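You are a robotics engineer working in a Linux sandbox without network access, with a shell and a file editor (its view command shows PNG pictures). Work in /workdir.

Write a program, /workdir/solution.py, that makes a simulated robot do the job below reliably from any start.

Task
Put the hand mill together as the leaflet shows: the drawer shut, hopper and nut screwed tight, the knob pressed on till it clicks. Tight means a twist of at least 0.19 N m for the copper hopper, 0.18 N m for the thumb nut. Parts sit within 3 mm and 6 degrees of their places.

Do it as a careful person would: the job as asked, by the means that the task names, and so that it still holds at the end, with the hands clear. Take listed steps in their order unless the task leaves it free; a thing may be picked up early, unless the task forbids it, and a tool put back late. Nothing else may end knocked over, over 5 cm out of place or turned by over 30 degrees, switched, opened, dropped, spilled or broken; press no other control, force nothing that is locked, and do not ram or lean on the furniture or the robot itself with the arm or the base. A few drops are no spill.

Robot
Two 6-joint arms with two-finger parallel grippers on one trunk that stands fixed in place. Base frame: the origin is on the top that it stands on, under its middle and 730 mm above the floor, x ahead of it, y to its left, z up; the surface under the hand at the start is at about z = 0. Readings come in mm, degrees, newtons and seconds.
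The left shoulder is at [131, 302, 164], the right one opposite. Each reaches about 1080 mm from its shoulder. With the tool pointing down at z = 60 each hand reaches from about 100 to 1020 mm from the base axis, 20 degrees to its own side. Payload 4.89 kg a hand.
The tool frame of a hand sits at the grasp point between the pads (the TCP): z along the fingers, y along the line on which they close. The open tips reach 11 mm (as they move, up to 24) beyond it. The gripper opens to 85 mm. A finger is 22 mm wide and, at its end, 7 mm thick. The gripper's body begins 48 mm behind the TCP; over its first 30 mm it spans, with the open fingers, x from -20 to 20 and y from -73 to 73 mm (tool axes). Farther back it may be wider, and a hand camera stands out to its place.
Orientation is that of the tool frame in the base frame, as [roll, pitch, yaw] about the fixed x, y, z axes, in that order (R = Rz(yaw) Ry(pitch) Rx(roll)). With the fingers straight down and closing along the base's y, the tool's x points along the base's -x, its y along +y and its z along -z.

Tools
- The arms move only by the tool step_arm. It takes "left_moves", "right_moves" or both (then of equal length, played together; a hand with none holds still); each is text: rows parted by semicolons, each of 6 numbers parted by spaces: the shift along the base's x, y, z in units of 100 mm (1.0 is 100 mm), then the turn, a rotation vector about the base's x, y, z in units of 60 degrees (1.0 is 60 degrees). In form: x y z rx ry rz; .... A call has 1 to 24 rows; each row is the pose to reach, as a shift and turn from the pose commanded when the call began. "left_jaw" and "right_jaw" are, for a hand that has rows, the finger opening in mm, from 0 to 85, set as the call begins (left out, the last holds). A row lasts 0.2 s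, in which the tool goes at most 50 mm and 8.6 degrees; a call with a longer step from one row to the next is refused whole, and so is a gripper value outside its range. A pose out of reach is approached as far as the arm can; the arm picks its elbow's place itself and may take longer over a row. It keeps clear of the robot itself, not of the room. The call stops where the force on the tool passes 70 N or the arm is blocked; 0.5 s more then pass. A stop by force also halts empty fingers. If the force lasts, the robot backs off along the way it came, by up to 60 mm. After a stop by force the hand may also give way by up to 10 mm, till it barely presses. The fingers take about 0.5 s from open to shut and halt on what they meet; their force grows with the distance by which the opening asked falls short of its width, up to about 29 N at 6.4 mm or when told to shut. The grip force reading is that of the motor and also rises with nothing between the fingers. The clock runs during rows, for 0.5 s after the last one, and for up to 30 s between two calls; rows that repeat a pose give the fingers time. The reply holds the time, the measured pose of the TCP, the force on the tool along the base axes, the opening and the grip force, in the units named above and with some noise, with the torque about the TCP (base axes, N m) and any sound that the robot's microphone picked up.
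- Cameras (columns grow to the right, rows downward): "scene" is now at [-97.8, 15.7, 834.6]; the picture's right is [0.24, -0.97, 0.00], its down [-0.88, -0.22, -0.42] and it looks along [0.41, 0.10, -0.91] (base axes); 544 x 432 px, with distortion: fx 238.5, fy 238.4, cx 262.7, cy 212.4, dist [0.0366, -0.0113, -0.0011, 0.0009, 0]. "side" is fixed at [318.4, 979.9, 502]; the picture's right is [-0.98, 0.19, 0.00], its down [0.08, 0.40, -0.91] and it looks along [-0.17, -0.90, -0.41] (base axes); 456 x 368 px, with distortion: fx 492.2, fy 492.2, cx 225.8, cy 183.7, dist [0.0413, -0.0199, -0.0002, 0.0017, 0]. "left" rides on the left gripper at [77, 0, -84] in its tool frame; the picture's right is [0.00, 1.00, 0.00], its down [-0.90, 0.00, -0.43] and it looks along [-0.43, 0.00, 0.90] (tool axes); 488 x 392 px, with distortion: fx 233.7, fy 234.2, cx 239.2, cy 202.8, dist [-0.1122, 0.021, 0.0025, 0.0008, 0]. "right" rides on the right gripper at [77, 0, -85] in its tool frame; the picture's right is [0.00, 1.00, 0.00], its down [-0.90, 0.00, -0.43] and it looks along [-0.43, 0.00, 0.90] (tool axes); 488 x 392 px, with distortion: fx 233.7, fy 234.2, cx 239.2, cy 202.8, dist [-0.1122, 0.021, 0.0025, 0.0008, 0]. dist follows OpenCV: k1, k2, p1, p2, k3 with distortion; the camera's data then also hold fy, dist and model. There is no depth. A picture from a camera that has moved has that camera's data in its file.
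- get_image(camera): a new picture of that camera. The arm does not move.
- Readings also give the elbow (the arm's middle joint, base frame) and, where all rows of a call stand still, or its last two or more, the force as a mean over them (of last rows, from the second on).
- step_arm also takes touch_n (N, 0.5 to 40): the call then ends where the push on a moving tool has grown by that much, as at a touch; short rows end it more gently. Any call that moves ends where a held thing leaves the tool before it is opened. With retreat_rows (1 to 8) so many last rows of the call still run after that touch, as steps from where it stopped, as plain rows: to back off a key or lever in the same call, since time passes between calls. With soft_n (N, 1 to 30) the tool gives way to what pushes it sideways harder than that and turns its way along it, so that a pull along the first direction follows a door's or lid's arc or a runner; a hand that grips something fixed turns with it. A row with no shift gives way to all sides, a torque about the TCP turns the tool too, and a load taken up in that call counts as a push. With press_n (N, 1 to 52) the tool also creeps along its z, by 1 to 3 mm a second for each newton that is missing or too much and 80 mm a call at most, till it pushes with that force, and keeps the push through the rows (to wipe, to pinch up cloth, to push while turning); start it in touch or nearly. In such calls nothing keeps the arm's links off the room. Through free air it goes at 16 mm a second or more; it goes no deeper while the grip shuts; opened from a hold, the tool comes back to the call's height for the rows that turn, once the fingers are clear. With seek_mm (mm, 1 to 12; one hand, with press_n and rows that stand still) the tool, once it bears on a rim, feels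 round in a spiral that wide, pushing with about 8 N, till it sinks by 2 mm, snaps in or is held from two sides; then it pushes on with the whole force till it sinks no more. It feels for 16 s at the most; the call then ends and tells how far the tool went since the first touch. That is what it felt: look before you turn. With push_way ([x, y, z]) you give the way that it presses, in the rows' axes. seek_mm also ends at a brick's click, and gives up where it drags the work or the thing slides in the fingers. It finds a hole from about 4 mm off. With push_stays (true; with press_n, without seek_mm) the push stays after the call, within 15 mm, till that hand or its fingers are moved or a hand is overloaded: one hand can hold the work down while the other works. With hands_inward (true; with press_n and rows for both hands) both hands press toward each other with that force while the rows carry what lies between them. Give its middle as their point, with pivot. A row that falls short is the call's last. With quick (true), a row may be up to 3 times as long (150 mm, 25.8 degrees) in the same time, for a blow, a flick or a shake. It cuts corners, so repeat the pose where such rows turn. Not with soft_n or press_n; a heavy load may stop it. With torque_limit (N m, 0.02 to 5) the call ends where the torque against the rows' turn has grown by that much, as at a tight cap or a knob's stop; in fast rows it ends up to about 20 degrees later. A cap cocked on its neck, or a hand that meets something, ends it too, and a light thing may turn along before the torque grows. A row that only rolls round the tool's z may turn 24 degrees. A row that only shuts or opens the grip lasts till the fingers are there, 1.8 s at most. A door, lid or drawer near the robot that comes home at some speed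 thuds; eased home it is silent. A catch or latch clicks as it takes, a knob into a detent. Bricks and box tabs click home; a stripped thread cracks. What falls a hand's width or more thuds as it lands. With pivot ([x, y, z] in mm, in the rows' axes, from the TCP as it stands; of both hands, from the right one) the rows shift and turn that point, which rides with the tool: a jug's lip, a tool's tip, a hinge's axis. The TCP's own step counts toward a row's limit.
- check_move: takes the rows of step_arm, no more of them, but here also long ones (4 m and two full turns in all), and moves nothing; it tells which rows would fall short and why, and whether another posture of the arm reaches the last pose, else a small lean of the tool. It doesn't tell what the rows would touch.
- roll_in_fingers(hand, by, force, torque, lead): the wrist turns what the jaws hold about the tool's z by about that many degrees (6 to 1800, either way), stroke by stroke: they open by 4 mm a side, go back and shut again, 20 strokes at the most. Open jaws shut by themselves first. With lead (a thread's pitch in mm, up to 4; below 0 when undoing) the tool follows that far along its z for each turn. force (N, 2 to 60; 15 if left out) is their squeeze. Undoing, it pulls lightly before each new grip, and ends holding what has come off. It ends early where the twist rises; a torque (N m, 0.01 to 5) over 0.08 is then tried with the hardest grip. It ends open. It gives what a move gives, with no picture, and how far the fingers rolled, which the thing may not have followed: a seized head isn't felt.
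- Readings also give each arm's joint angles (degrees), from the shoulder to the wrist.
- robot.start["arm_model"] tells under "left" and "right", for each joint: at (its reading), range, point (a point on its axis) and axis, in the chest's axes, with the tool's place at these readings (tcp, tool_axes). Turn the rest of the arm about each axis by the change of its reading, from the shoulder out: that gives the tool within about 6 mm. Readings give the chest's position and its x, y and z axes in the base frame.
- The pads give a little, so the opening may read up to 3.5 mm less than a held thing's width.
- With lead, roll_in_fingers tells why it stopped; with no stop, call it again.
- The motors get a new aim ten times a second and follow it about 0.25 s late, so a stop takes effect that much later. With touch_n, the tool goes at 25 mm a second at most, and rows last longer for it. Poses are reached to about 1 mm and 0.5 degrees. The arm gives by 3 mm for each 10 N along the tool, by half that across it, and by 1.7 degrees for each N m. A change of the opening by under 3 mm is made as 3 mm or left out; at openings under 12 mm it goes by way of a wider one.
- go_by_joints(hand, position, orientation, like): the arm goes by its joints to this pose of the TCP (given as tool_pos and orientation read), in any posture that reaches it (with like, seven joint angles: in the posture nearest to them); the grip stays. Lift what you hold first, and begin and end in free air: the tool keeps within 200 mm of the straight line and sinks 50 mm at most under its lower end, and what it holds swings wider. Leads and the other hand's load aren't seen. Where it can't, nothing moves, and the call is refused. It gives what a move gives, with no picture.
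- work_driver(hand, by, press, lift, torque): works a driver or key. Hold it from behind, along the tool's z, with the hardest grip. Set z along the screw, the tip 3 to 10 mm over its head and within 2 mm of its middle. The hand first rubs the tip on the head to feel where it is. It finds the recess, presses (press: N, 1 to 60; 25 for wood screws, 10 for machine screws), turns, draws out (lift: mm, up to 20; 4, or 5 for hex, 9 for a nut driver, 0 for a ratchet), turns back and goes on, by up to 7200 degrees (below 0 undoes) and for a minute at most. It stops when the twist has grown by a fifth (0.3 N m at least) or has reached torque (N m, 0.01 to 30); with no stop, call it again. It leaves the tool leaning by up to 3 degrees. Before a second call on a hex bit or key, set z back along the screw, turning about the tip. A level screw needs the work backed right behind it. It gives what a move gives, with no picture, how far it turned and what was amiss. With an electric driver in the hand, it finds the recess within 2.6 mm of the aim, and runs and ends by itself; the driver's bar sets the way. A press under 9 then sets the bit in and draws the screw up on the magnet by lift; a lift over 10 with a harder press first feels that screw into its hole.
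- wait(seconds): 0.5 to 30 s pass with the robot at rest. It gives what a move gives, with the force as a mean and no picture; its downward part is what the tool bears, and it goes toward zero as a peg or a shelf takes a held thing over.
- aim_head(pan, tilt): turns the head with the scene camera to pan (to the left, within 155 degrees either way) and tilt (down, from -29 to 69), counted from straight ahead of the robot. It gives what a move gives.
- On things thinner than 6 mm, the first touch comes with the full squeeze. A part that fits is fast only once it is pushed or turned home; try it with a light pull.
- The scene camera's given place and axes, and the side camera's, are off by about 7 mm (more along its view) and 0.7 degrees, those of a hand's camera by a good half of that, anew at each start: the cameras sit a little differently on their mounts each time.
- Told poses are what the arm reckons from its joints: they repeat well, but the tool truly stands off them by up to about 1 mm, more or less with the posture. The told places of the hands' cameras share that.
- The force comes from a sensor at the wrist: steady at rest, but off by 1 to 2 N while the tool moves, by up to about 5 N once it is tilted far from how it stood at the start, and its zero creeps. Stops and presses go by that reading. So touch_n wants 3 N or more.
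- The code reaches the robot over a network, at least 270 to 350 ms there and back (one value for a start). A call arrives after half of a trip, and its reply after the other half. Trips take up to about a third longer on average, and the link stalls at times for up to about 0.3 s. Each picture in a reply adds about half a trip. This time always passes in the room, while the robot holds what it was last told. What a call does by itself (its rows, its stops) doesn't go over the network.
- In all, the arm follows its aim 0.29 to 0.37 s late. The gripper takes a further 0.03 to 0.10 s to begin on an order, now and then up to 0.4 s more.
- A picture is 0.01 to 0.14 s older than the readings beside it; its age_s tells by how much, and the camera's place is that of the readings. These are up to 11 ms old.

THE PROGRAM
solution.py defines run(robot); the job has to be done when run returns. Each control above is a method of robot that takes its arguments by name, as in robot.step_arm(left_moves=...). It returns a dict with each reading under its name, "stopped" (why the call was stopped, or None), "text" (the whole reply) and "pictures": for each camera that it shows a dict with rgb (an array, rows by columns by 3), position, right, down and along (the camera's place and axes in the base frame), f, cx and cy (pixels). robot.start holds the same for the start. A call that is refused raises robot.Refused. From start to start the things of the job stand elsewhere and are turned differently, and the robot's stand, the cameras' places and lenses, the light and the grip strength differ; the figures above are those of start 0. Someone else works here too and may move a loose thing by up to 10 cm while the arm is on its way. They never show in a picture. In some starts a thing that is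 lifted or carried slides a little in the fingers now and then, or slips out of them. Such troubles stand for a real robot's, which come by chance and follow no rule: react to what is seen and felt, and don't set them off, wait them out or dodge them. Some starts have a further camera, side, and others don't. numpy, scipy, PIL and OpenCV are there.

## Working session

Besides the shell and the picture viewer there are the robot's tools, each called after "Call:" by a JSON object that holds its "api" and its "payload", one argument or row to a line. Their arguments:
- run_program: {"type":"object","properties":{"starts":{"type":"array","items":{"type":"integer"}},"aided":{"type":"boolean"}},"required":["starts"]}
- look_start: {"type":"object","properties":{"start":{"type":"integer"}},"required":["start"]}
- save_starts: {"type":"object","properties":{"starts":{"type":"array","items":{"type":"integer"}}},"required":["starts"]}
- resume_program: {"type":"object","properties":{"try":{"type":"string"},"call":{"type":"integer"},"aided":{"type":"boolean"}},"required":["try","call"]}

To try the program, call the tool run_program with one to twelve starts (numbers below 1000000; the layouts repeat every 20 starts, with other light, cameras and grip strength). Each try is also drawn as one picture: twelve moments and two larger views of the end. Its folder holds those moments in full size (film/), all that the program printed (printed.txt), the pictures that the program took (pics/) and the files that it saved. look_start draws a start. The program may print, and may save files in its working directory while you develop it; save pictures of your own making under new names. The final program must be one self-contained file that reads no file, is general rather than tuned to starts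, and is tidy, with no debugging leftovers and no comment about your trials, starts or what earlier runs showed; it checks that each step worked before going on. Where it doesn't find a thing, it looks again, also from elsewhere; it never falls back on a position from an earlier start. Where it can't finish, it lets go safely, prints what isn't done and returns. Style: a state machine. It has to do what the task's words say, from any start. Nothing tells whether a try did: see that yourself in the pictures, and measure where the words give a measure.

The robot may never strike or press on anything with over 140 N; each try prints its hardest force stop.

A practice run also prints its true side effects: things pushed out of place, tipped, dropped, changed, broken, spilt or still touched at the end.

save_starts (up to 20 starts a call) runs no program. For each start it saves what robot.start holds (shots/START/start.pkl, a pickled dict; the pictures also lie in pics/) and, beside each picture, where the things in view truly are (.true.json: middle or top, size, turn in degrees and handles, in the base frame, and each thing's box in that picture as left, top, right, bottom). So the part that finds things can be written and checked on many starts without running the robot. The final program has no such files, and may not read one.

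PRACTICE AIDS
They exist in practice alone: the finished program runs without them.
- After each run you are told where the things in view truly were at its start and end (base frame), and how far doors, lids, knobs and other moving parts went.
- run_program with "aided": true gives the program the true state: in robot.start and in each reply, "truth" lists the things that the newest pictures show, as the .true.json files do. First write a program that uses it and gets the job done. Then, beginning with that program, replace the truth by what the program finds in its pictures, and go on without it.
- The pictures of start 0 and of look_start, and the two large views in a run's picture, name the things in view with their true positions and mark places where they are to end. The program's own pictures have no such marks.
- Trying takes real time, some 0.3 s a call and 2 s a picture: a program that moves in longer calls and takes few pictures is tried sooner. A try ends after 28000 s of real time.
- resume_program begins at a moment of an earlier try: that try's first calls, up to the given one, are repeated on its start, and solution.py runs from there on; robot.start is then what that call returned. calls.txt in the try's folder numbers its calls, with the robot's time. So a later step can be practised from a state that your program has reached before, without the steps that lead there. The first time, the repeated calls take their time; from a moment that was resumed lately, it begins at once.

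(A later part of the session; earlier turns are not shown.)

```bash
cd /workdir; cat src/55_*
```

```text
# ======================================================================================
# The bench: what is known of the table and the mill, and the looks that keep it true.
# ======================================================================================

def pointing(place, yaw=0.0, lean=0.0):
    """A tool pose with the fingers down, turned by `yaw`, then leant so that the camera's side rises."""
    return shift(place) @ turn(Z * yaw) @ turn(Y * (180 + lean))


def viewpoint(target, yaw, lean, away):
    """The tool pose at which the camera sees a target from this far, well clear of the fingers."""
    T = pointing((0, 0, 0), yaw, lean)
    return shift(target - carry(T, CAMERA_PLACE + away * carry(turn(Y * 14), CAMERA_SIGHT))) @ T


def block(xs, ys, zs, at=None):
    """A space that the arms keep out of while it is not known what stands there."""
    return Model(Box(BACKDROP, xs, ys, zs, at))


class Bench:
    # For the left arm; the right one mirrors them. Sweeps: x and y from the board's middle, yaw, lean.
    SWEEPS = ((50, 330, 0, 0), (-60, 330, 90, 0), (-190, 100, -30, 10), (-100, 290, -150, 5))
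    ROUND_VIEWS = ((-150, 0), (-80, -30), (0, -25), (80, 0), (-60, 30))
    FIRM = ('spindle', 'ring', 'hopper', 'lid', 'collar')   # parts that mark the mill's axis once they are in

    def __init__(self, rig):
        self.rig = rig
        self.seated = []      # names of the parts that are in the mill
        self.proof = {}       # per loose part, the views that show it as it lies
        self.studied = set()  # (part, arm) where that arm has seen it from close by
        self.last_seen = {}   # per part, where it was last known to be
        self.ground = None

    # ---- What is known ----

    def pose(self, name):
        return self.rig.things[name][1]

    def middle(self, name):
        return carry(self.pose(name), self.rig.things[name][0].middle)

    def others(self, *names):
        """All known things but the named ones, and the parts in the hands."""
        held = [(arm.load.part.model, arm.pose @ arm.load.hold) for arm in self.rig.arms if arm.load]
        return held + [placed for name, placed in self.rig.things.items()
                       if name not in names and not name.startswith('unseen')]

    def note(self, part, T, views=(), seated=False):
        self.forget(part)
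        self.rig.things[part.name], self.proof[part] = (part.model, T), list(views)
        self.seated += [part.name] * seated

    def forget(self, part):
        if part.name in self.rig.things:
            self.last_seen[part] = self.middle(part.name)
            del self.rig.things[part.name]
        self.seated = [name for name in self.seated if name != part.name]
        self.studied -= {(part, arm) for arm in self.rig.arms}

    def crank_turn(self):
        """Which way the crank points, in the stand's frame."""
        return bearing((inverse(self.pose('stand')) @ self.pose('crank'))[:3, 0])

    def seat(self, part, spin=0.0):
        """Where a part belongs. The knob's seat goes round with the crank."""
        around = self.crank_turn() if part.name == 'knob' else 0.0
        return self.pose('stand') @ turn(Z * around) @ shift(part.seat) @ turn(Z * spin)

    def entry(self, part, spin=0.0):
        """A part's poses on its way out of the mill."""
        return [shift(self.pose('stand')[:3, :3] @ offset) @ self.seat(part, spin) for offset in part.entry]

    def off_seat(self, part):
        """By how much a part in the mill misses its seat, in mm and in degrees of tilt."""
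        T, seat = self.pose(part.name), self.seat(part)
        return norm(place_of(T) - place_of(seat)), angle_between(T[:3, 2], Z)

    def map_ground(self):
        middle = place_of(self.pose('board'))[:2]
        supports = [self.rig.things['board'], self.rig.things['stand']]
        supports += [(LEAFLET, T) for model, T in self.rig.things.values() if model is EASEL]
        self.ground = Ground(middle - (420, 600), middle + (300, 600), supports)

    # ---- Looking ----

    def look_at(self, arm, target, yaw, lean, away):
        """A list with one view of the target, from as near to the wanted side as the arm gets; else empty."""
        self.rig.employ(arm)
        changes = itertools.product((0, 30, 60), (0, -20, 20, -40, 40), (0, -10, 10, 25))
        for farther, turned, leant in sorted(changes, key=lambda c: c[0] / 30 + abs(c[1]) / 20 + abs(c[2]) / 10):
            T = viewpoint(target, yaw + turned, lean + leant, away + farther)
            posture = arm.linkage.posture(T)
            if posture is not None and self.rig.arm_room(arm, posture)[0] > 0 and self.rig.route(arm, posture):
                self.rig.travel(arm, T)
                return [arm.look()]
        return []

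    def look_around(self, target, away, arms=None, sides=((-110, -15), (0, -20), (110, -15))):
        """Views of a target from several sides, by the first arm that gets more than one."""
        views, turned = [], self.rig.chance.uniform(-20, 20)
        for arm in arms or self.rig.nearer_first(target):
            for yaw, lean in sides:
                views += self.look_at(arm, target, yaw + turned, lean, away)
            if len(views) > 1:
                break
        return views

    def look_over(self, arm, scatter=0.0):
        """Views of the arm's half of the table."""
        views, mirror = [], -arm.side
        for x, y, yaw, lean in self.SWEEPS + self.rig.chance.normal(size=(4, 4)) * scatter * (1, 1, 1, 0.2):
            views += self.look_at(arm, carry(self.pose('board'), (x, y * mirror, -BOARD_TOP)), yaw * mirror, lean, 330)
        return views

    # ---- The first survey ----

    def survey(self):
        """Find board, stand, leaflets and parts, and calibrate both hand cameras on the way."""
        things, views = self.rig.things, []
        things['unseen parts'] = block((215, 900), (-900, 900), (0, 130)), np.eye(4)
        things['unseen back'] = block((480, 900), (-900, 900), (0, 270)), np.eye(4)
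        self.find_board_and_stand()
        for arm in self.rig.arms:
            views += self.look_over(arm)
            for yaw, lean in self.ROUND_VIEWS:
                views += self.look_at(arm, self.middle('stand'), -yaw * arm.side, lean, 245)
            self.calibrate(arm, [view for view in views if view.mount is arm.mount])
        things['board'] = BOARD, fit(BOARD, self.pose('board'), views, (8, 5, 3, 2), UPRIGHT, self.others('board'))
        self.find_leaflets(views)
        self.map_ground()
        self.find(list(PARTS.values()), views)
        del things['unseen parts']

    def find_board_and_stand(self):
        rig, views = self.rig, []
        for x, y, z, yaw in ((330, 260, 420, 0), (360, 170, 480, 25), (300, 330, 470, -30)):
            for arm in rig.arms:
                rig.travel(arm, pointing((x, -y * arm.side, z), -yaw * arm.side))
            views += [arm.look() for arm in rig.arms]
            board = scan_upright(BOARD, range(-12, 13, 3), 300 * X, 260, views, Ground((0, 0), (9, 9), []))
            ground = Ground((-120, -600), (700, 600), [(BOARD, board.pose)])
            stand = scan_upright(STAND, range(0, 360, 10), place_of(board.pose), 130, views, ground)
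            if min(board.score, stand.score) > 0.15:
                break
        else:
            raise Hitch('the board with the stand is not to be seen')
        rig.things.update(board=(BOARD, board.pose), stand=(STAND, stand.pose))
        rig.things['unseen back'] = block((0, 150), (-540, 540), (0, 305), shift(160, 0, 0) @ turn(30 * Y)), board.pose
        x, y, _ = place_of(board.pose)
        rig.bounds[:, 1], rig.bounds[1, 0] = (y - 640, y + 690), x + 365

    def calibrate(self, arm, views):
        """Find how the hand's camera sits on its mount, from views of the stand from all sides."""
        stand = self.pose('stand')
        views = [view for view in views if len(Trace(view, STAND, stand).points) > 60]
        stand = fit(STAND, stand, views, (12, 10, 8, 6, 4, 3, 2, 2, 2), UPRIGHT, mounts=[arm.mount])
        if len(views) < 3 or judged(STAND, stand, views).score < 0.35:
            arm.mount[:] = np.eye(4)
            raise Hitch(f'the {arm.name} camera could not be calibrated')
        self.rig.things['stand'] = STAND, stand

    def find_leaflets(self, views):
        """Once both are found, they take the place of the space kept free for them."""
        ledge, found = Ground((0, 0), (9, 9), [(block((-9, 99), (-9, 99), (0, LEAFLET.low[2])), np.eye(4))]), {}
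        for side in (-1, 1):
            place = carry(self.pose('board'), (250, 240 * side, 0))
            chosen = best_views(views, place + (-50, 0, 60), 150, [], 5)
            leaflet = scan_upright(LEAFLET, range(-9, 10, 3), place, 90, chosen, ledge)
            if leaflet.score > 0.2:
                found[f'leaflet {side}'] = EASEL, leaflet.pose
        self.rig.things.update(found)
        if len(found) == 2:
            del self.rig.things['unseen back']

    # ---- Loose parts ----

    def find(self, parts, views=()):
        """Look for parts in the given views, round where they were last, then all over the table, and again."""
        def batches():
            yield views
            for part in [part for part in parts if part in self.last_seen]:
                yield self.look_around(self.last_seen[part] * (1, 1, 0) + 20 * Z, 310)
            for scatter in (0, 40, 60):
                for arm in self.rig.arms:
                    yield self.look_over(arm, scatter) + self.look_around(self.middle('stand'), 300, [arm])

        search = Search(self.ground, self.others())
        for batch in filter(None, batches()):
            search.add_views(batch)
            for part, sighting in search.find([part for part in parts if part.name not in self.rig.things]).items():
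                if sighting.score > search.LIKELY:
                    self.note(part, sighting.pose, sighting.views)
                    if sighting.score <= search.SURE and self.study(part, search=search):
                        search.add_things([self.rig.things[part.name]])
            if all(part.name in self.rig.things for part in parts):
                return
        raise Hitch('not to be seen: ' + ', '.join(part.name for part in parts if part.name not in self.rig.things))

    def study(self, part, arm=None, search=None):
        """Look at a loose part from close by and from several sides; returns whether it is there."""
        place = self.middle(part.name)
        views = self.look_around(place, 195, arm and [arm])
        close = Search(self.ground, self.others(part.name))
        close.add_views(views)
        refitted = fit(part.model, self.pose(part.name), views, (8, 5, 3, 2, 2), None, close.known)
        sighting = best_of([close.at(part, place, ways_to_lie(part)), close.settled(part, refitted, views)])
        if search:
            search.add_views(views)
        if views and sighting.score < 0.3:
            self.forget(part)
            return False
        if views:
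            self.note(part, sighting.pose, views)
        self.studied |= {(part, other) for other in self.rig.arms
                         if other is arm or any(view.mount is other.mount for view in views)}
        return True

    def refit(self, part, view):
        """Correct a part's pose by a new view; returns whether it still lies about where it did."""
        T, blockers = self.pose(part.name), self.others(part.name)
        views = [view] + [old for old in self.proof[part] if old.mount is view.mount]
        stiffness = UPRIGHT if self.ground.bears_flat(part, T) else np.eye(6) * 0.3
        T = fit(part.model, T, views, (8, 5, 3, 2, 2), stiffness, blockers)
        if len(Trace(view, part.model, T, blockers).points) > 15 and judged(part.model, T, [view], blockers).score < 0.2:
            self.forget(part)
            return False
        self.rig.things[part.name] = part.model, T
        return True

    def refit_load(self, arm, view):
        """Correct the held part's pose in the hand, in which it may have slid."""
        load, arm.load = arm.load, None
        model, T, blockers = load.part.model, arm.pose @ load.hold, self.others()
        arm.load = load
        kept = fit(model, T, [view], (4, 3, 2, 2), stiffness_in(arm.pose, 8, 60, 20, 60, 3, 60), blockers)
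        slid = fit(model, T, [view], (16, 12, 8, 5, 3, 2, 2), stiffness_in(arm.pose, 0.05, 60, 0.1, 60, 0.05, 60), blockers)
        kept, slid = (judged(model, T, [view], blockers) for T in (kept, slid))
        load.hold = inverse(arm.pose) @ (slid if slid.score > kept.score + 0.06 else kept).pose

    # ---- The mill ----

    def mill(self):
        """The stand with the parts that mark its axis, as one model, and everything else."""
        names, stand = ['stand'] + [name for name in self.seated if name in self.FIRM], self.pose('stand')
        model = joined(*((self.rig.things[name][0], inverse(stand) @ self.pose(name)) for name in names))
        return model, self.others(*names)

    def move_mill(self, stand):
        change = stand @ inverse(self.pose('stand'))
        for name in ['stand'] + self.seated:
            self.rig.things[name] = self.rig.things[name][0], change @ self.pose(name)

    def refit_mill(self, arm, views):
        """Correct the mill's pose. If it is not where it was, look for it; returns whether the views held."""
        model, blockers = self.mill()
        found = judged(model, fit(model, self.pose('stand'), views, (7, 4, 3, 2, 2), UPRIGHT, blockers), views, blockers)
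        if found.score > 0.25:
            self.move_mill(found.pose)
            return True
        place, yaw = self.middle('stand'), round(bearing(self.pose('stand')[:3, 0]))
        views = self.look_around(place, 360, [arm])
        board = Ground(place[:2] - 300, place[:2] + 300, [self.rig.things['board']])
        found = scan_upright(model, range(yaw - 60, yaw + 61, 10), place, 130, views, board, self.others('stand', *self.seated))
        if found.score < 0.25:
            raise Hitch('the mill is not to be seen')
        self.move_mill(found.pose)
        self.map_ground()
        return False

    def sight_in_mill(self, part, views):
        """Look for a part on its way into its seat. If it is there, note how it sits and return True."""
        way = self.pose('stand')[:3, :3] @ unit(part.entry[1])
        shifts = np.arange(-2.0, norm(part.entry[1]) + 4, 2)[:, None] * way
        turns = [turn(Z * spin) @ turn(Y * droop) for spin in range(0, 360, 4) for droop in (0, 7)
                 ] if part.name == 'crank' else [np.eye(4)]
        if part.name == 'drawer':
            stiffness = stiffness_in(self.pose('stand'), 3, 0.01, 100, 100, 100, 3)
        else:
            stiffness = np.diag([0.5, 0.5, 0.3, 3, 3, 0.01] if part.name == 'crank' else [30, 30, 0.1, 3, 3, 100])
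        seat, blockers = self.seat(part), self.others(part.name)
        poses = scan(part.model, [(seat @ R, shifts) for R in turns], views, blockers, stiffness)
        if part.name in self.seated:
            poses.append(fit(part.model, self.pose(part.name), views, (5, 3, 2, 2), stiffness, blockers))
        found = best_of(judged(part.model, T, views, blockers) for T in poses)
        if found.score > 0.2:
            self.note(part, found.pose, views, seated=True)
        return found.score > 0.2
```

```bash
cd /workdir; cat src/60_*
```

```text
# ======================================================================================
# Planning: how a part can be taken where it lies, and set down where it is wanted.
# ======================================================================================

@dataclass(frozen=True, eq=False)
class Grip:
    """The hand's pose in a part's frame; for a round part, but for a turn about its axis."""
    pose: np.ndarray
    cost: float


@functools.cache
def grips(part):
    """The grips in which the pads cover enough of the part."""
    width, low, high = part.band
    tip, found = fingertip(width), []
    for (rank, hold), yaw, lean, bite in itertools.product(
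            enumerate(part.holds), part.yaws, range(-180, 180, 10), (12, 8, 4, 1, -2, -5)):
        pose = pointing(hold, yaw, lean) @ shift(0, 0, bite - tip)
        line = carry(inverse(pose), np.linspace((0, hold[1], low), (0, hold[1], high), 41))
        covered = ((abs(line[:, 0]) < 11) & (line[:, 2] < tip) & (line[:, 2] > tip - PAD_LENGTH)).mean()
        share = min(covered * (high - low) / min(high - low, 18), 1)
        if share > 0.5 and distance(gripper(int(width) + 12), pose, part.model, np.eye(4), reach=3) > 2:
            found.append(Grip(pose, 2 * rank + 15 * (1 - share) + 0.1 * (12 - bite)))
    return found


@dataclass
class Goal:
    """Where a part is to go: its poses where it is let go, at the mouth of its fit, and in free air."""
    path: list
    cost: float = 0.0
    spin: float = None   # its turn in the seat; None for a place on the table


@dataclass
class Taking:
    arm: Arm
    load: Load
    opening: float
    clear: np.ndarray    # the hand's poses: in free air before the grip,
    pose: np.ndarray     # at the grip,
    lifted: np.ndarray   # and in free air after it
    aside: list = None   # the goals on the table, if the part is not bound for its seat


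@dataclass
class Stance:
    """A stroke of an empty hand, and the pose in free air from which it begins."""
    arm: Arm
    stroke: list
    clear: np.ndarray
    choice: object = None


def slant_cost(T, camera_down):
    """What it costs that a hand is not upright, `camera_down` times as much if its camera sinks; None if too much."""
    tilt, roll = np.degrees(np.arccos(np.clip(-T[2, 2], -1, 1))), np.degrees(np.arcsin(min(abs(T[2, 1]), 1)))
    if tilt > 66 or roll > 28:
        return None
    return (tilt / 16 + (tilt / 25) ** 2) * (1 if T[2, 0] > 0 else camera_down) + 0.3 * roll


def upward(T):
    """The ways in which a hand may lift its load, best first."""
    return Z, unit(Z - T[:3, 2]), -T[:3, 2]


def sampled(poses, step=12.0):
    """A path through these poses in short steps."""
    return [blend(A, B, share) for A, B in zip(poses, poses[1:])
            for share in np.linspace(0, 1, int(max(apart(A, B)) / step) + 2)[:-1]] + [poses[-1]]


def swept_hand(gap):
    """The space that a hand at this opening sweeps as it rolls."""
    hull = gripper(gap).hull
    levels = np.linspace(hull[:, 2].min(), hull[:, 2].max(), 17)
    radii = [np.hypot(*hull[abs(hull[:, 2] - z) < 8, :2].T).max() for z in levels]
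    return Model(Lathe(BLACK, [(0, levels[0])] + list(zip(radii, levels)) + [(0, levels[-1])]))


class Planner:
    RELEASE = 14   # by how much the fingers open to let go
    BERTH = 2.5    # the least distance of a hand from things that it has no business with

    def __init__(self, bench):
        self.bench, self.rig = bench, bench.rig
        self.near = set()   # the loose things that the hand has business with

    def reachable(self, arm, T, whole=False, load=None):
        posture = arm.linkage.posture(T)
        return posture is not None and self.rig.arm_room(arm, posture, self.rig.other(arm).waiting, whole, load)[0] >= 0

    def fits(self, model, T, margin, berth=-np.inf, among=None):
        """Whether a placed model keeps its distance from the table and from all things."""
        near = {'board', 'stand', *self.bench.seated, *self.near}
        for name in self.rig.things if among is None else among:
            least = margin if name in near else max(margin, berth)
            if distance(model, T, *self.rig.things[name], reach=max(least, 0) + 0.1) < least:
                return False
        return carry(T, model.hull)[:, 2].min() >= margin

    def hand_fits(self, arm, T, gap, margin=1.2):
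        return self.fits(gripper(round(gap)), T, margin, self.BERTH) and self.reachable(arm, T)

    def way_out(self, arm, T, gap, load=None, least=50.0, ways=None):
        """A pose in free air that a straight line from T leads to; None if there is none."""
        back, y, start = -T[:3, 2], T[:3, 1], arm.linkage.posture(T)
        for way in () if start is None else ways or (unit(back + 0.5 * (Z - y * y[2])), back, Z):
            for length in np.arange(10.0, 230.0, 12.0):
                pose = shift(way * length) @ T
                if (not self.hand_fits(arm, pose, gap, min(length / 10, 4))
                        or abs(arm.linkage.posture(pose) - start).max() > 60
                        or load and not self.fits(load.part.model, pose @ load.hold, -2.5)):
                    break
                if length >= least and self.reachable(arm, pose, whole=True, load=load):
                    return pose
        return None

    def stroke_fits(self, arm, stroke, gap):
        postures = [arm.linkage.posture(T) for T in stroke]
        return (all(q is not None for q in postures) and abs(np.diff(postures, axis=0)).max(initial=0) < 40
                and all(self.hand_fits(arm, T, gap) for T in stroke))

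    def stance(self, choices, gap, arms=None):
        """The easiest of these (cost, stroke, choice) for an empty hand at this opening; None if none goes."""
        offers = [(cost + max(strains), Stance(arm, stroke, None, choice))
                  for cost, stroke, choice in choices for arm in arms or self.rig.arms
                  for strains in [[arm.strain(T) for T in (stroke[0], stroke[-1])]] if None not in strains]
        for _, stance in sorted(offers, key=lambda offer: offer[0]):
            arm, stroke = stance.arm, stance.stroke
            if self.stroke_fits(arm, stroke, gap) and self.way_out(arm, stroke[-1], gap) is not None:
                stance.clear = self.way_out(arm, stroke[0], gap, least=65)
                if stance.clear is not None:
                    return stance
        return None

    # ---- Goals ----

    def seat_goals(self, part, favourite=None):
        """A part's ways into its seat. Spins far from a favourite one cost more."""
        if part.name == 'drawer':
            return [Goal(self.bench.entry(part), 0.0, 0.0)]
        first = 0.0 if favourite is None else favourite
        costs = {'crank': lambda off: abs(wrapped(off)) / 3, 'knob': lambda off: abs(wrapped(off, 180)) / 15}
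        return [Goal(self.bench.entry(part, first + off), costs.get(part.name, lambda off: 0)(off), first + off)
                for off in range(0, 360, 15)]

    def free_goals(self, part, rests, near):
        """Ways to set a part down in these rests, at roomy places on the board."""
        places = carry(self.bench.pose('board'), [(x, y, BOARD_TOP) for x in range(-80, 81, 20) for y in range(-260, 261, 20)])
        drawer = PARTS['drawer']
        taken = self.bench.others('board', part.name)
        taken += [(drawer.model, T) for T in self.bench.entry(drawer) if 'drawer' not in self.bench.seated]
        room = np.min([model.gap(carry(inverse(T), places + Z * height))
                       for model, T in taken for height in (10, 40)], axis=0) - part.model.radius
        worth = np.where(room > 12, np.minimum(room, 75) - np.linalg.norm(places - near, axis=1) / 15, -np.inf)
        goals = []
        for rank in range(4):
            if np.isfinite(worth.max()):
                place = places[worth.argmax()]
                worth[np.linalg.norm(places - place, axis=1) < 70] = -np.inf
                for rest, yaw in itertools.product(rests, range(0, 360, 30)):
                    R = turn(Z * yaw) @ turn(rest)
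                    T = shift(place - carry(R, part.model.middle) * (1, 1, 0) - Z * carry(R, part.model.hull)[:, 2].min()) @ R
                    goals.append(Goal([shift(0, 0, up) @ T for up in (0, 6, 25)], 2 * rank))
        return goals

    # ---- Moves ----

    def ranked(self, arm, part, options, camera_down):
        """Of (cost, hand poses, item), the items that a quick test doesn't rule out, cheapest first."""
        options = [(cost + slant, poses, item) for cost, poses, item in options
                   if (slant := slant_cost(poses[0], camera_down)) is not None]
        if not options:
            return []
        poses = np.array([poses for _, poses, _ in options])
        hand = np.vstack([gripper(round(part.band[0] + more)).hull[more % 3::23] for more in (0, self.RELEASE)])
        points = carry_all(poses.reshape(-1, 4, 4), hand).reshape(len(options), -1, 3)
        free = points[..., 2].min(1) > 1
        for name, (model, T) in self.rig.things.items():
            if name != part.name and free.any():
                free[free] = model.gap_within(carry(inverse(T), points[free]), 1).min(1) >= 1
        found = [(cost + strain, item) for cost, poses, item in itertools.compress(options, free)
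                 if (strain := arm.strain(poses[0])) is not None and all(self.reachable(arm, T) for T in poses)]
        return [item for _, item in sorted(found, key=lambda pair: pair[0])]

    def taking(self, arm, load, P, berth):
        """How the hand gets round a part that lies at P, and lifts it; None if it can't."""
        part, T = load.part, P @ inverse(load.hold)
        width, without = part.band[0], {part.name: None}
        for opening in (width + 22, width + self.RELEASE):
            if self.fits(gripper(round(opening)), T, 1.2, berth):
                with self.rig.supposing(**without):
                    lifted = self.way_out(arm, T, width, load, ways=upward(T)) if self.hand_fits(arm, T, width) else None
                clear = None if lifted is None else self.way_out(arm, T, opening, least=70)
                if clear is not None:
                    return Taking(arm, load, opening, clear, T, lifted)
        return None

    def giving(self, arm, load, goal):
        """The pose in free air from which the hand can bring its load to a goal and leave; None if none."""
        part, width = load.part, load.part.band[0]
        stroke = sampled([T @ inverse(load.hold) for T in goal.path])
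        with self.rig.supposing(**{part.name: None}):
            loose = [name for name in self.rig.things if name not in ('board', 'stand', *self.bench.seated)]
            if not (self.stroke_fits(arm, stroke, width)
                    and all(self.fits(part.model, shift(0, 0, 3) @ T @ load.hold, 2.5, among=loose) for T in stroke)):
                return None
            clear = self.way_out(arm, stroke[-1], width, load, least=0, ways=upward(stroke[-1]))
        with self.rig.supposing(**{part.name: (part.model, goal.path[0])}):
            gap = width + self.RELEASE
            if clear is not None and self.hand_fits(arm, stroke[0], gap) and self.way_out(arm, stroke[0], gap) is not None:
                return clear
        return None

    def goals_for(self, arm, load, goals):
        options = [(goal.cost, [T @ inverse(load.hold) for T in goal.path[::2]], goal) for goal in goals]
        return self.ranked(arm, load.part, options, camera_down=2.0)

    def placing(self, arm, load, goals):
        """The cheapest goal to which the hand can bring its load, with the pose to begin from; None if none."""
        self.near = {load.part.name}
        for goal in self.goals_for(arm, load, goals)[:12]:
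            clear = self.giving(arm, load, goal)
            if clear is not None:
                return goal, clear
        return None

    def move(self, part, goals):
        """The cheapest way to take a part such that it can be brought to one of the goals; None if none."""
        P, self.near = self.bench.pose(part.name), {part.name}
        starts = [P @ turn(Z * spin) for spin in range(0, 360 if part.round else 1, 15)]
        offers, cramped = [], None
        for grip in grips(part):
            takes, gives = ([cost for T in poses if (cost := slant_cost(T @ grip.pose, down)) is not None]
                            for poses, down in ((starts, 1.0), ([goal.path[0] for goal in goals[::5]], 2.0)))
            if takes and gives:
                offers += [(grip.cost + min(takes) + min(gives) + max(P[1, 3] * arm.side + 50, 0) / 40, arm, grip)
                           for arm in self.rig.arms]
        for cost, arm, grip in sorted(offers, key=lambda offer: offer[0]):
            if cramped and cost > cramped[0] + 3:
                break
            load = Load(part, inverse(grip.pose))
            spins = self.ranked(arm, part, [(0, [S @ grip.pose], S) for S in starts], camera_down=1.0)
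            if not spins or not self.placing(arm, load, goals):
                continue
            roomy = next(filter(None, (self.taking(arm, load, S, berth=6.0) for S in spins[:10])), None)
            if roomy:
                return roomy
            narrow = cramped or next(filter(None, (self.taking(arm, load, S, self.BERTH) for S in spins[:10])), None)
            cramped = cramped or narrow and (cost, narrow)
        return cramped and cramped[1]

    def next_move(self, part, favourite=None):
        """Take a part for its seat if that can be done; else first set it, or what is in its way, aside."""
        bench = self.bench
        path = sampled(bench.entry(part), 25)
        loose = [other for other in PARTS.values()
                 if other is not part and other.name in self.rig.things and other.name not in bench.seated]
        to_path, to_part = ({other: min(distance(part.model, T, *self.rig.things[other.name], reach=80) for T in poses)
                             for other in loose} for poses in (path, [bench.pose(part.name)]))
        in_path = [other for other in loose if to_path[other] < 4]
        taking = None if in_path else self.move(part, self.seat_goals(part, favourite))
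        if taking:
            return taking
        beside = sorted((other for other in loose if to_path[other] < 30 or to_part[other] < 70), key=to_part.get)
        lying = tuple(sign * rest for rest in part.rests[1:2] for sign in (1, -1))
        for thing, rests in ([(other, other.rests[:1]) for other in in_path] + [(part, part.rests[:1]), (part, lying)]
                             + [(other, other.rests[:1]) for other in beside]):
            goals = self.free_goals(thing, rests, bench.middle(thing.name))
            taking = self.move(thing, goals)
            if taking:
                taking.aside = goals
                return taking
        return None

    # ---- Work with empty hands; strokes are planned on the mill as it stands ----

    def upright_over(self, place, gap, yaws=range(0, 360, 15), arms=None):
        """A stance with the fingers straight down and their tips at a place."""
        return self.stance([(0, [pointing(place + Z * fingertip(gap), yaw)], yaw) for yaw in yaws], gap, arms)

    def fork(self, direction, radius, lean, side):
        """The hand's pose with its fingers on both sides of the crank's arm, leaning outward."""
        out = heading(direction)
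        pose = frame(out * radius + Z * 151, -out * np.sin(np.radians(lean)) - Z * np.cos(np.radians(lean)), out * side)
        return self.bench.pose('stand') @ pose @ shift(0, 0, 7 - fingertip(14))

    def holding(self, direction):
        """Stances to hold the crank still with one hand while the other rolls the nut; None if there are none."""
        nut, rig = PARTS['nut'], self.rig
        place, gap = place_of(self.bench.entry(nut)[0]) + 2.5 * Z, nut.band[0] + 10
        sweep = {'sweep': (swept_hand(gap), pointing(place + Z * (fingertip(gap) - 3)))}
        for lean, holder in itertools.product((60, 68, 54), rig.nearer_first(place + 200 * self.outward(direction))):
            pose, roller = self.fork(direction, 58, lean, -1), rig.other(holder)
            with rig.supposing(crank=None):
                hold = self.stance([(0, [pose], lean)], 34, [holder])
            if hold and distance(gripper(18), pose, *sweep['sweep']) > 9:
                with holder.stationed(pose), rig.supposing(holder=(gripper(18), pose), nut=None):
                    roll = self.upright_over(place, gap, arms=[roller])
                if roll:
                    return hold, roll
        return None

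    def outward(self, direction):
        return self.bench.pose('stand')[:3, :3] @ heading(direction)

    def direction_to_hold(self):
        """A direction of the crank, in the stand's frame, in which it can be held even if it is a little off."""
        yaw = bearing(self.bench.pose('stand')[:3, 0])
        for slack, wanted in itertools.product((8, 0), (60, -60, 75, -75, 45, -45, 90, -90, 30, -30, 110, -110, 0)):
            if all(self.holding(wanted - yaw + off) for off in {-slack, slack}):
                return wanted - yaw
        return None
```

```bash
cd /workdir; cat src/70_*
```

```text
# ======================================================================================
# Handling: taking, setting in, pushing, screwing and pressing.
# ======================================================================================

class Hands:
    ARRIVED = 3.0   # a part that stops short by less is in
    HOPS = [0 * Z] + [0.8 * heading(a) for a in range(0, 360, 90)] + [1.5 * heading(a) for a in range(45, 405, 60)]

    def __init__(self, bench, planner):
        self.bench, self.rig, self.planner = bench, bench.rig, planner

    # ---- Small moves ----

    def go(self, arm, T, jaw=None):
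        self.rig.employ(arm)
        self.rig.travel(arm, T, jaw)

    def enter(self, arm, T):
        """Go straight to a pose among things, stopping at any touch."""
        stop = arm.line(T, pace=6, touch_n=6) or arm.settle(T)
        if stop:
            raise Hitch(f'the {arm.name} hand met something: {stop}')

    def feel(self, arm, T, way, beyond=2.0, force=4):
        """Go slowly along a way to a pose and a little beyond; returns how far short of it the hand stopped."""
        arm.line(shift(way * beyond) @ T, pace=1.5, touch_n=force)
        return float((place_of(T) - place_of(arm.pose)) @ way)

    def withdraw(self, arm):
        """Bring a hand from among things into free air, and straight up if no better way is known."""
        if self.rig.arm_room(arm, arm.posture)[0] < -2:
            clear = self.planner.way_out(arm, arm.pose, arm.gap, arm.load)
            if clear is None:
                arm.line(shift(0, 0, 70) @ arm.pose @ shift(0, 0, -30 * (not arm.load)), pace=6, touch_n=15)
            else:
                arm.line(clear, pace=12)

    def let_go(self, arm, seated=False):
        part, T = arm.load.part, arm.pose @ arm.load.hold
        arm.load = None
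        self.bench.note(part, T, seated=seated)
        self.planner.near = {part.name}
        arm.stay(2, jaw=part.band[0] + Planner.RELEASE)
        self.withdraw(arm)

    # ---- Taking and setting down ----

    def take(self, taking):
        """Grip and lift a part; returns False, with the hand still clear, if it is not where it was thought."""
        arm, load, bench = taking.arm, taking.load, self.bench
        part, T = load.part, taking.pose
        self.go(arm, taking.clear, taking.opening)
        before = bench.pose(part.name)
        if part.name not in bench.seated and not bench.refit(part, arm.look()):
            return False
        change = without_spin(part, bench.pose(part.name), before) @ inverse(before)
        if apart(change @ T, T)[0] > 4 or apart(change @ T, T)[1] > 8:
            return False
        self.enter(arm, change @ T)
        arm.stay(2, jaw=0)
        if not -4 < arm.gap - part.band[0] < 2.5:
            arm.stay(2, jaw=taking.opening)
            raise Hitch(f'the fingers did not close on the {part.name}')
        bench.forget(part)
        arm.load = load
        stop = arm.line(change @ taking.lifted, pace=10)
        if stop:
            raise Hitch(f'the {part.name} could not be lifted: {stop}')
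        return True

    def bring(self, arm, goals):
        """Carry the load over the cheapest of the goals that `goals()` gives, true to a last look; returns it."""
        bench, load = self.bench, arm.load
        for _ in range(4):
            placing = self.planner.placing(arm, load, goals())
            if placing is None:
                break
            goal, clear = placing
            self.go(arm, clear)
            before = goal.path[-1] @ inverse(load.hold)
            self.enter(arm, before)
            view = arm.look()
            bench.refit_load(arm, view)
            if goal.spin is not None:
                if not bench.refit_mill(arm, [view]):
                    continue
                if load.part.name == 'knob' and not bench.sight_in_mill(PARTS['crank'], [view]):
                    raise Hitch('the crank is not to be seen')
                goal.path = bench.entry(load.part, goal.spin)
            moved, turned = apart(goal.path[-1] @ inverse(load.hold), before)
            if moved < 4 and turned < 5:
                return goal
            self.withdraw(arm)
        raise Hitch(f'there is no way to set the {load.part.name} down')

    def set_aside(self, arm, goals):
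        down, above, _ = (T @ inverse(arm.load.hold) for T in self.bring(arm, lambda: goals).path)
        self.enter(arm, above)
        self.feel(arm, down, -Z)
        self.let_go(arm)

    def set_in(self, arm, favourite=None):
        """Bring the load into its seat, feeling for the fit, and let go of it there."""
        part = arm.load.part
        goal = self.bring(arm, lambda: self.planner.seat_goals(part, favourite))
        seat, mouth, above = (T @ inverse(arm.load.hold) for T in goal.path)
        way = unit(place_of(seat) - place_of(mouth))
        arm.settle(above)
        try:
            self.enter(arm, mouth)
            for hop in self.HOPS:
                aim = shift(hop) @ seat
                short = (place_of(aim) - place_of(arm.pose)) @ way
                arm.settle(shift(-way * short) @ aim)
                if self.sink(arm, aim, way):
                    return self.let_go(arm, seated=True)
                arm.line(shift(-way * 4) @ arm.pose, pace=4)
            raise Hitch(f'the {part.name} does not go in')
        except Hitch:
            if arm.load:
                arm.line(mouth, pace=4) or arm.line(above, pace=8)
            raise

    def sink(self, arm, aim, way):
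        """Feel the load down to its seat, coaxing it wherever it catches; returns whether it got there."""
        name, caught = arm.load.part.name, np.inf
        while (short := self.feel(arm, aim, way)) > self.ARRIVED:
            if short > caught - 2 or name == 'knob':
                return False
            caught = short
            if name == 'crank' and short < 13:
                return self.twist(arm, aim)
            arm.stay(3, press_n=10, seek_mm=3, push_way=list(way))
            across = place_of(arm.pose) - place_of(aim)
            aim = shift(across - way * (across @ way)) @ aim
        return True

    def twist(self, arm, aim):
        """Turn the crank on the spindle's square under a light push till it drops, then turn it back."""
        axis, top = place_of(aim @ arm.load.hold), arm.pose[2, 3]

        def turned(angles):
            return [turn_about(axis, Z * a) @ shift(0, 0, arm.pose[2, 3] - aim[2, 3]) @ aim for a in angles]

        for sense in sorted((1, -1), key=lambda sense: arm.strain(turned([45 * sense])[0]) or 99):
            with self.rig.supposing(crank=None):
                free = [self.planner.stroke_fits(arm, turned(np.arange(0, end, 10) * sense), 22) for end in (55, 105)]
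            angle = 0
            while free[0] and abs(angle) < (100 if free[1] else 50) and top - arm.pose[2, 3] < 2.5:
                arm.follow(turned(angle + sense * np.arange(2.5, 11, 2.5)), press_n=5, push_way=[0, 0, -1])
                angle += 10 * sense
            dropped = top - arm.pose[2, 3] >= 2.5
            if dropped:
                dropped = self.feel(arm, turn_about(axis, Z * angle) @ aim, -Z) < self.ARRIVED
            arm.line(shift(0, 0, 0.5 if dropped else 2) @ arm.pose)
            arm.follow(turned(np.linspace(angle, 0, abs(angle) // 5 + 2)))
            if dropped or free[1]:
                return dropped
        return False

    # ---- Work on the mill with empty hands ----

    def begin(self, plan, gap, *parts):
        """Go to the stance that `plan()` gives and look at the mill and some parts; returns it, planned anew."""
        stance = plan(None)
        for _ in range(3):
            if stance is None:
                break
            arm, first = stance.arm, stance.stroke[0]
            self.go(arm, stance.clear, gap)
            view = arm.look()
            if self.bench.refit_mill(arm, [view]):
                for part in parts:
                    if not self.bench.sight_in_mill(part, [view]):
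                        raise Hitch(f'the {part.name} is not to be seen in the mill')
            stance = plan(stance) or plan(None)
            if stance and stance.arm is arm and max(apart(stance.stroke[0], first)) < 6:
                return stance
        raise Hitch('no hand gets to the mill for this step')

    def push_drawer(self, force):
        """Push the drawer home by its knob with closed fingers."""
        bench, drawer = self.bench, PARTS['drawer']

        def plan(earlier):
            stand, out = bench.pose('stand'), bench.off_seat(drawer)[0]
            contact = place_of(bench.seat(drawer)) + stand[:3, :3] @ (0, drawer.model.low[1] - 11, 15)
            strokes = [(lean / 8, [shift(stand[:3, 1] * -back) @ pointing(contact, bearing(stand[:3, 1]) + yaw, lean * side)
                                   @ shift(0, 0, -fingertip(0)) for back in (out + 10, out / 2, 2)], (yaw, lean))
                       for yaw, side in ((0, 1), (180, -1)) for lean in (0, 15, 30)]
            with self.rig.supposing(drawer=None):
                return self.planner.stance(*same_as(earlier, strokes, 0))

        stance = self.begin(plan, 0, drawer)
        arm, way = stance.arm, bench.pose('stand')[:3, 1]
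        self.enter(arm, stance.stroke[0])
        arm.line(shift(-way * 4) @ stance.stroke[-1], pace=4, touch_n=force)
        self.feel(arm, stance.stroke[-1], way, beyond=8, force=force)
        arm.line(shift(-way * 8) @ arm.pose, pace=8)
        bench.note(drawer, bench.seat(drawer), seated=True)
        self.withdraw(arm)

    def roll(self, arm, part, lead, torque, by):
        """Screw a part down between the fingers; returns whether the twist rose to the torque."""
        for _ in range(2):
            text = self.rig.call('roll_in_fingers', hand=arm.name, by=by, lead=lead, torque=torque)['text']
            if 'rose to the torque' in text:
                return True
        return False

    def over(self, part, bite, arms=None):
        """A plan for fingers on both sides of a part in the mill, with their tips this far under its top."""
        def plan(earlier):
            place = place_of(self.bench.seat(part)) + Z * (self.bench.off_seat(part)[0] + part.model.high[2] - bite)
            yaws = [earlier.choice] if earlier else range(0, 360, 15)
            with self.rig.supposing(**{part.name: None}):
                return self.planner.upright_over(place, part.band[0] + 10, yaws, [earlier.arm] if earlier else arms)
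        return plan

    def screw(self, part, bite, lead, torque, arms=None):
        """Screw a part tight; returns whether the twist rose. One that jams high up is backed off again."""
        bench = self.bench
        stance = self.begin(self.over(part, bite, arms), part.band[0] + Planner.RELEASE, part)
        arm, high = stance.arm, bench.off_seat(part)[0]
        self.enter(arm, stance.stroke[0])
        tight = self.roll(arm, part, lead, torque, by=1200 if lead < 2 else 750)
        sunk = min(stance.stroke[0][2, 3] - arm.pose[2, 3], high)
        bench.note(part, shift(0, 0, high - sunk) @ bench.seat(part), seated=True)
        arm.stay(2, jaw=part.band[0] + Planner.RELEASE)
        self.withdraw(arm)
        return tight

    def tighten_nut(self, torque):
        """One hand forks the crank, so that the spindle can't turn, while the other screws the nut."""
        bench, planner, crank = self.bench, self.planner, PARTS['crank']

        def plan(earlier):
            stances = planner.holding(bench.crank_turn())
            return stances and stances[0]

        hold = self.begin(plan, 34, crank)
        holder = hold.arm
        self.enter(holder, hold.stroke[0])
        holder.stay(2, jaw=18)
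        try:
            with holder.stationed(holder.pose):
                self.rig.things['holder'] = gripper(18), holder.pose
                return self.screw(PARTS['nut'], 14, 1, torque, [self.rig.other(holder)])
        finally:
            del self.rig.things['holder']
            self.withdraw(self.rig.other(holder))
            self.rig.travel(self.rig.other(holder), self.rig.other(holder).home)
            holder.stay(2, jaw=34)
            holder.line(hold.clear, pace=12)

    def turn_crank(self, direction):
        """Fork the crank from above and lead it round toward a direction, by a quarter turn at most."""
        bench, planner, crank = self.bench, self.planner, PARTS['crank']

        def plan(earlier):
            now = bench.crank_turn()
            by = np.clip(wrapped(direction - now), -95, 95)
            angles = now + np.linspace(0, by + np.sign(by), int(abs(by) / 4) + 2)
            strokes = [(lean / 5, [planner.fork(angle, 48, lean, side) for angle in angles], (lean, side))
                       for lean in (0, 15) for side in (1, -1)]
            with self.rig.supposing(crank=None):
                return planner.stance(*same_as(earlier, strokes, 32))

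        stance = self.begin(plan, 32, crank)
        arm, stand = stance.arm, bench.pose('stand')
        self.enter(arm, stance.stroke[0])
        arm.stay(2, jaw=16)
        stop = arm.follow(stance.stroke[1:], touch_n=12) or arm.settle(stance.stroke[-1])
        turned = wrapped(bearing(place_of(inverse(stand) @ arm.pose)) - bench.crank_turn())
        for name in ('crank', 'knob'):
            if name in bench.seated:
                bench.note(PARTS[name], turn_about(place_of(stand), Z * turned) @ bench.pose(name), seated=True)
        arm.stay(2, jaw=32)
        self.withdraw(arm)
        if stop:
            raise Hitch(f'the crank does not turn: {stop}')

    def press_knob(self):
        """Press on the knob with closed fingers, harder and harder; returns whether it clicked."""
        bench, knob = self.bench, PARTS['knob']

        def plan(earlier):
            top = place_of(bench.seat(knob)) + Z * (knob.model.high[2] + bench.off_seat(knob)[0] + 4)
            yaws = [earlier.choice] if earlier else range(0, 360, 15)
            return self.planner.upright_over(top, 0, yaws, earlier and [earlier.arm])

        stance = self.begin(plan, 0, PARTS['crank'], knob)
        arm, top = stance.arm, stance.stroke[0]
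        self.enter(arm, top)
        sounds = len(self.rig.heard)
        if self.feel(arm, shift(0, 0, -4) @ top, -Z, beyond=6) > -5:
            for force in (12, 20, 28, 36, 44, 52):
                if not self.clicked(sounds):
                    arm.stay(8, press_n=force)
        arm.line(shift(0, 0, 15) @ arm.pose, pace=3)
        self.withdraw(arm)
        return self.clicked(sounds)

    def clicked(self, since):
        return any('snap' in sound or 'click' in sound for sound in self.rig.heard[since:])


def same_as(earlier, strokes, gap):
    """The arguments of a search for a stance that keeps to an earlier one's arm and choice, if there is one."""
    if earlier is None:
        return strokes, gap, None
    return [stroke for stroke in strokes if stroke[2] == earlier.choice], gap, [earlier.arm]


def without_spin(part, T, like):
    """A round part's pose, turned about its axis to agree with another."""
    return frame(place_of(T), T[:3, 2], like[:3, 0]) if part.round else T
```

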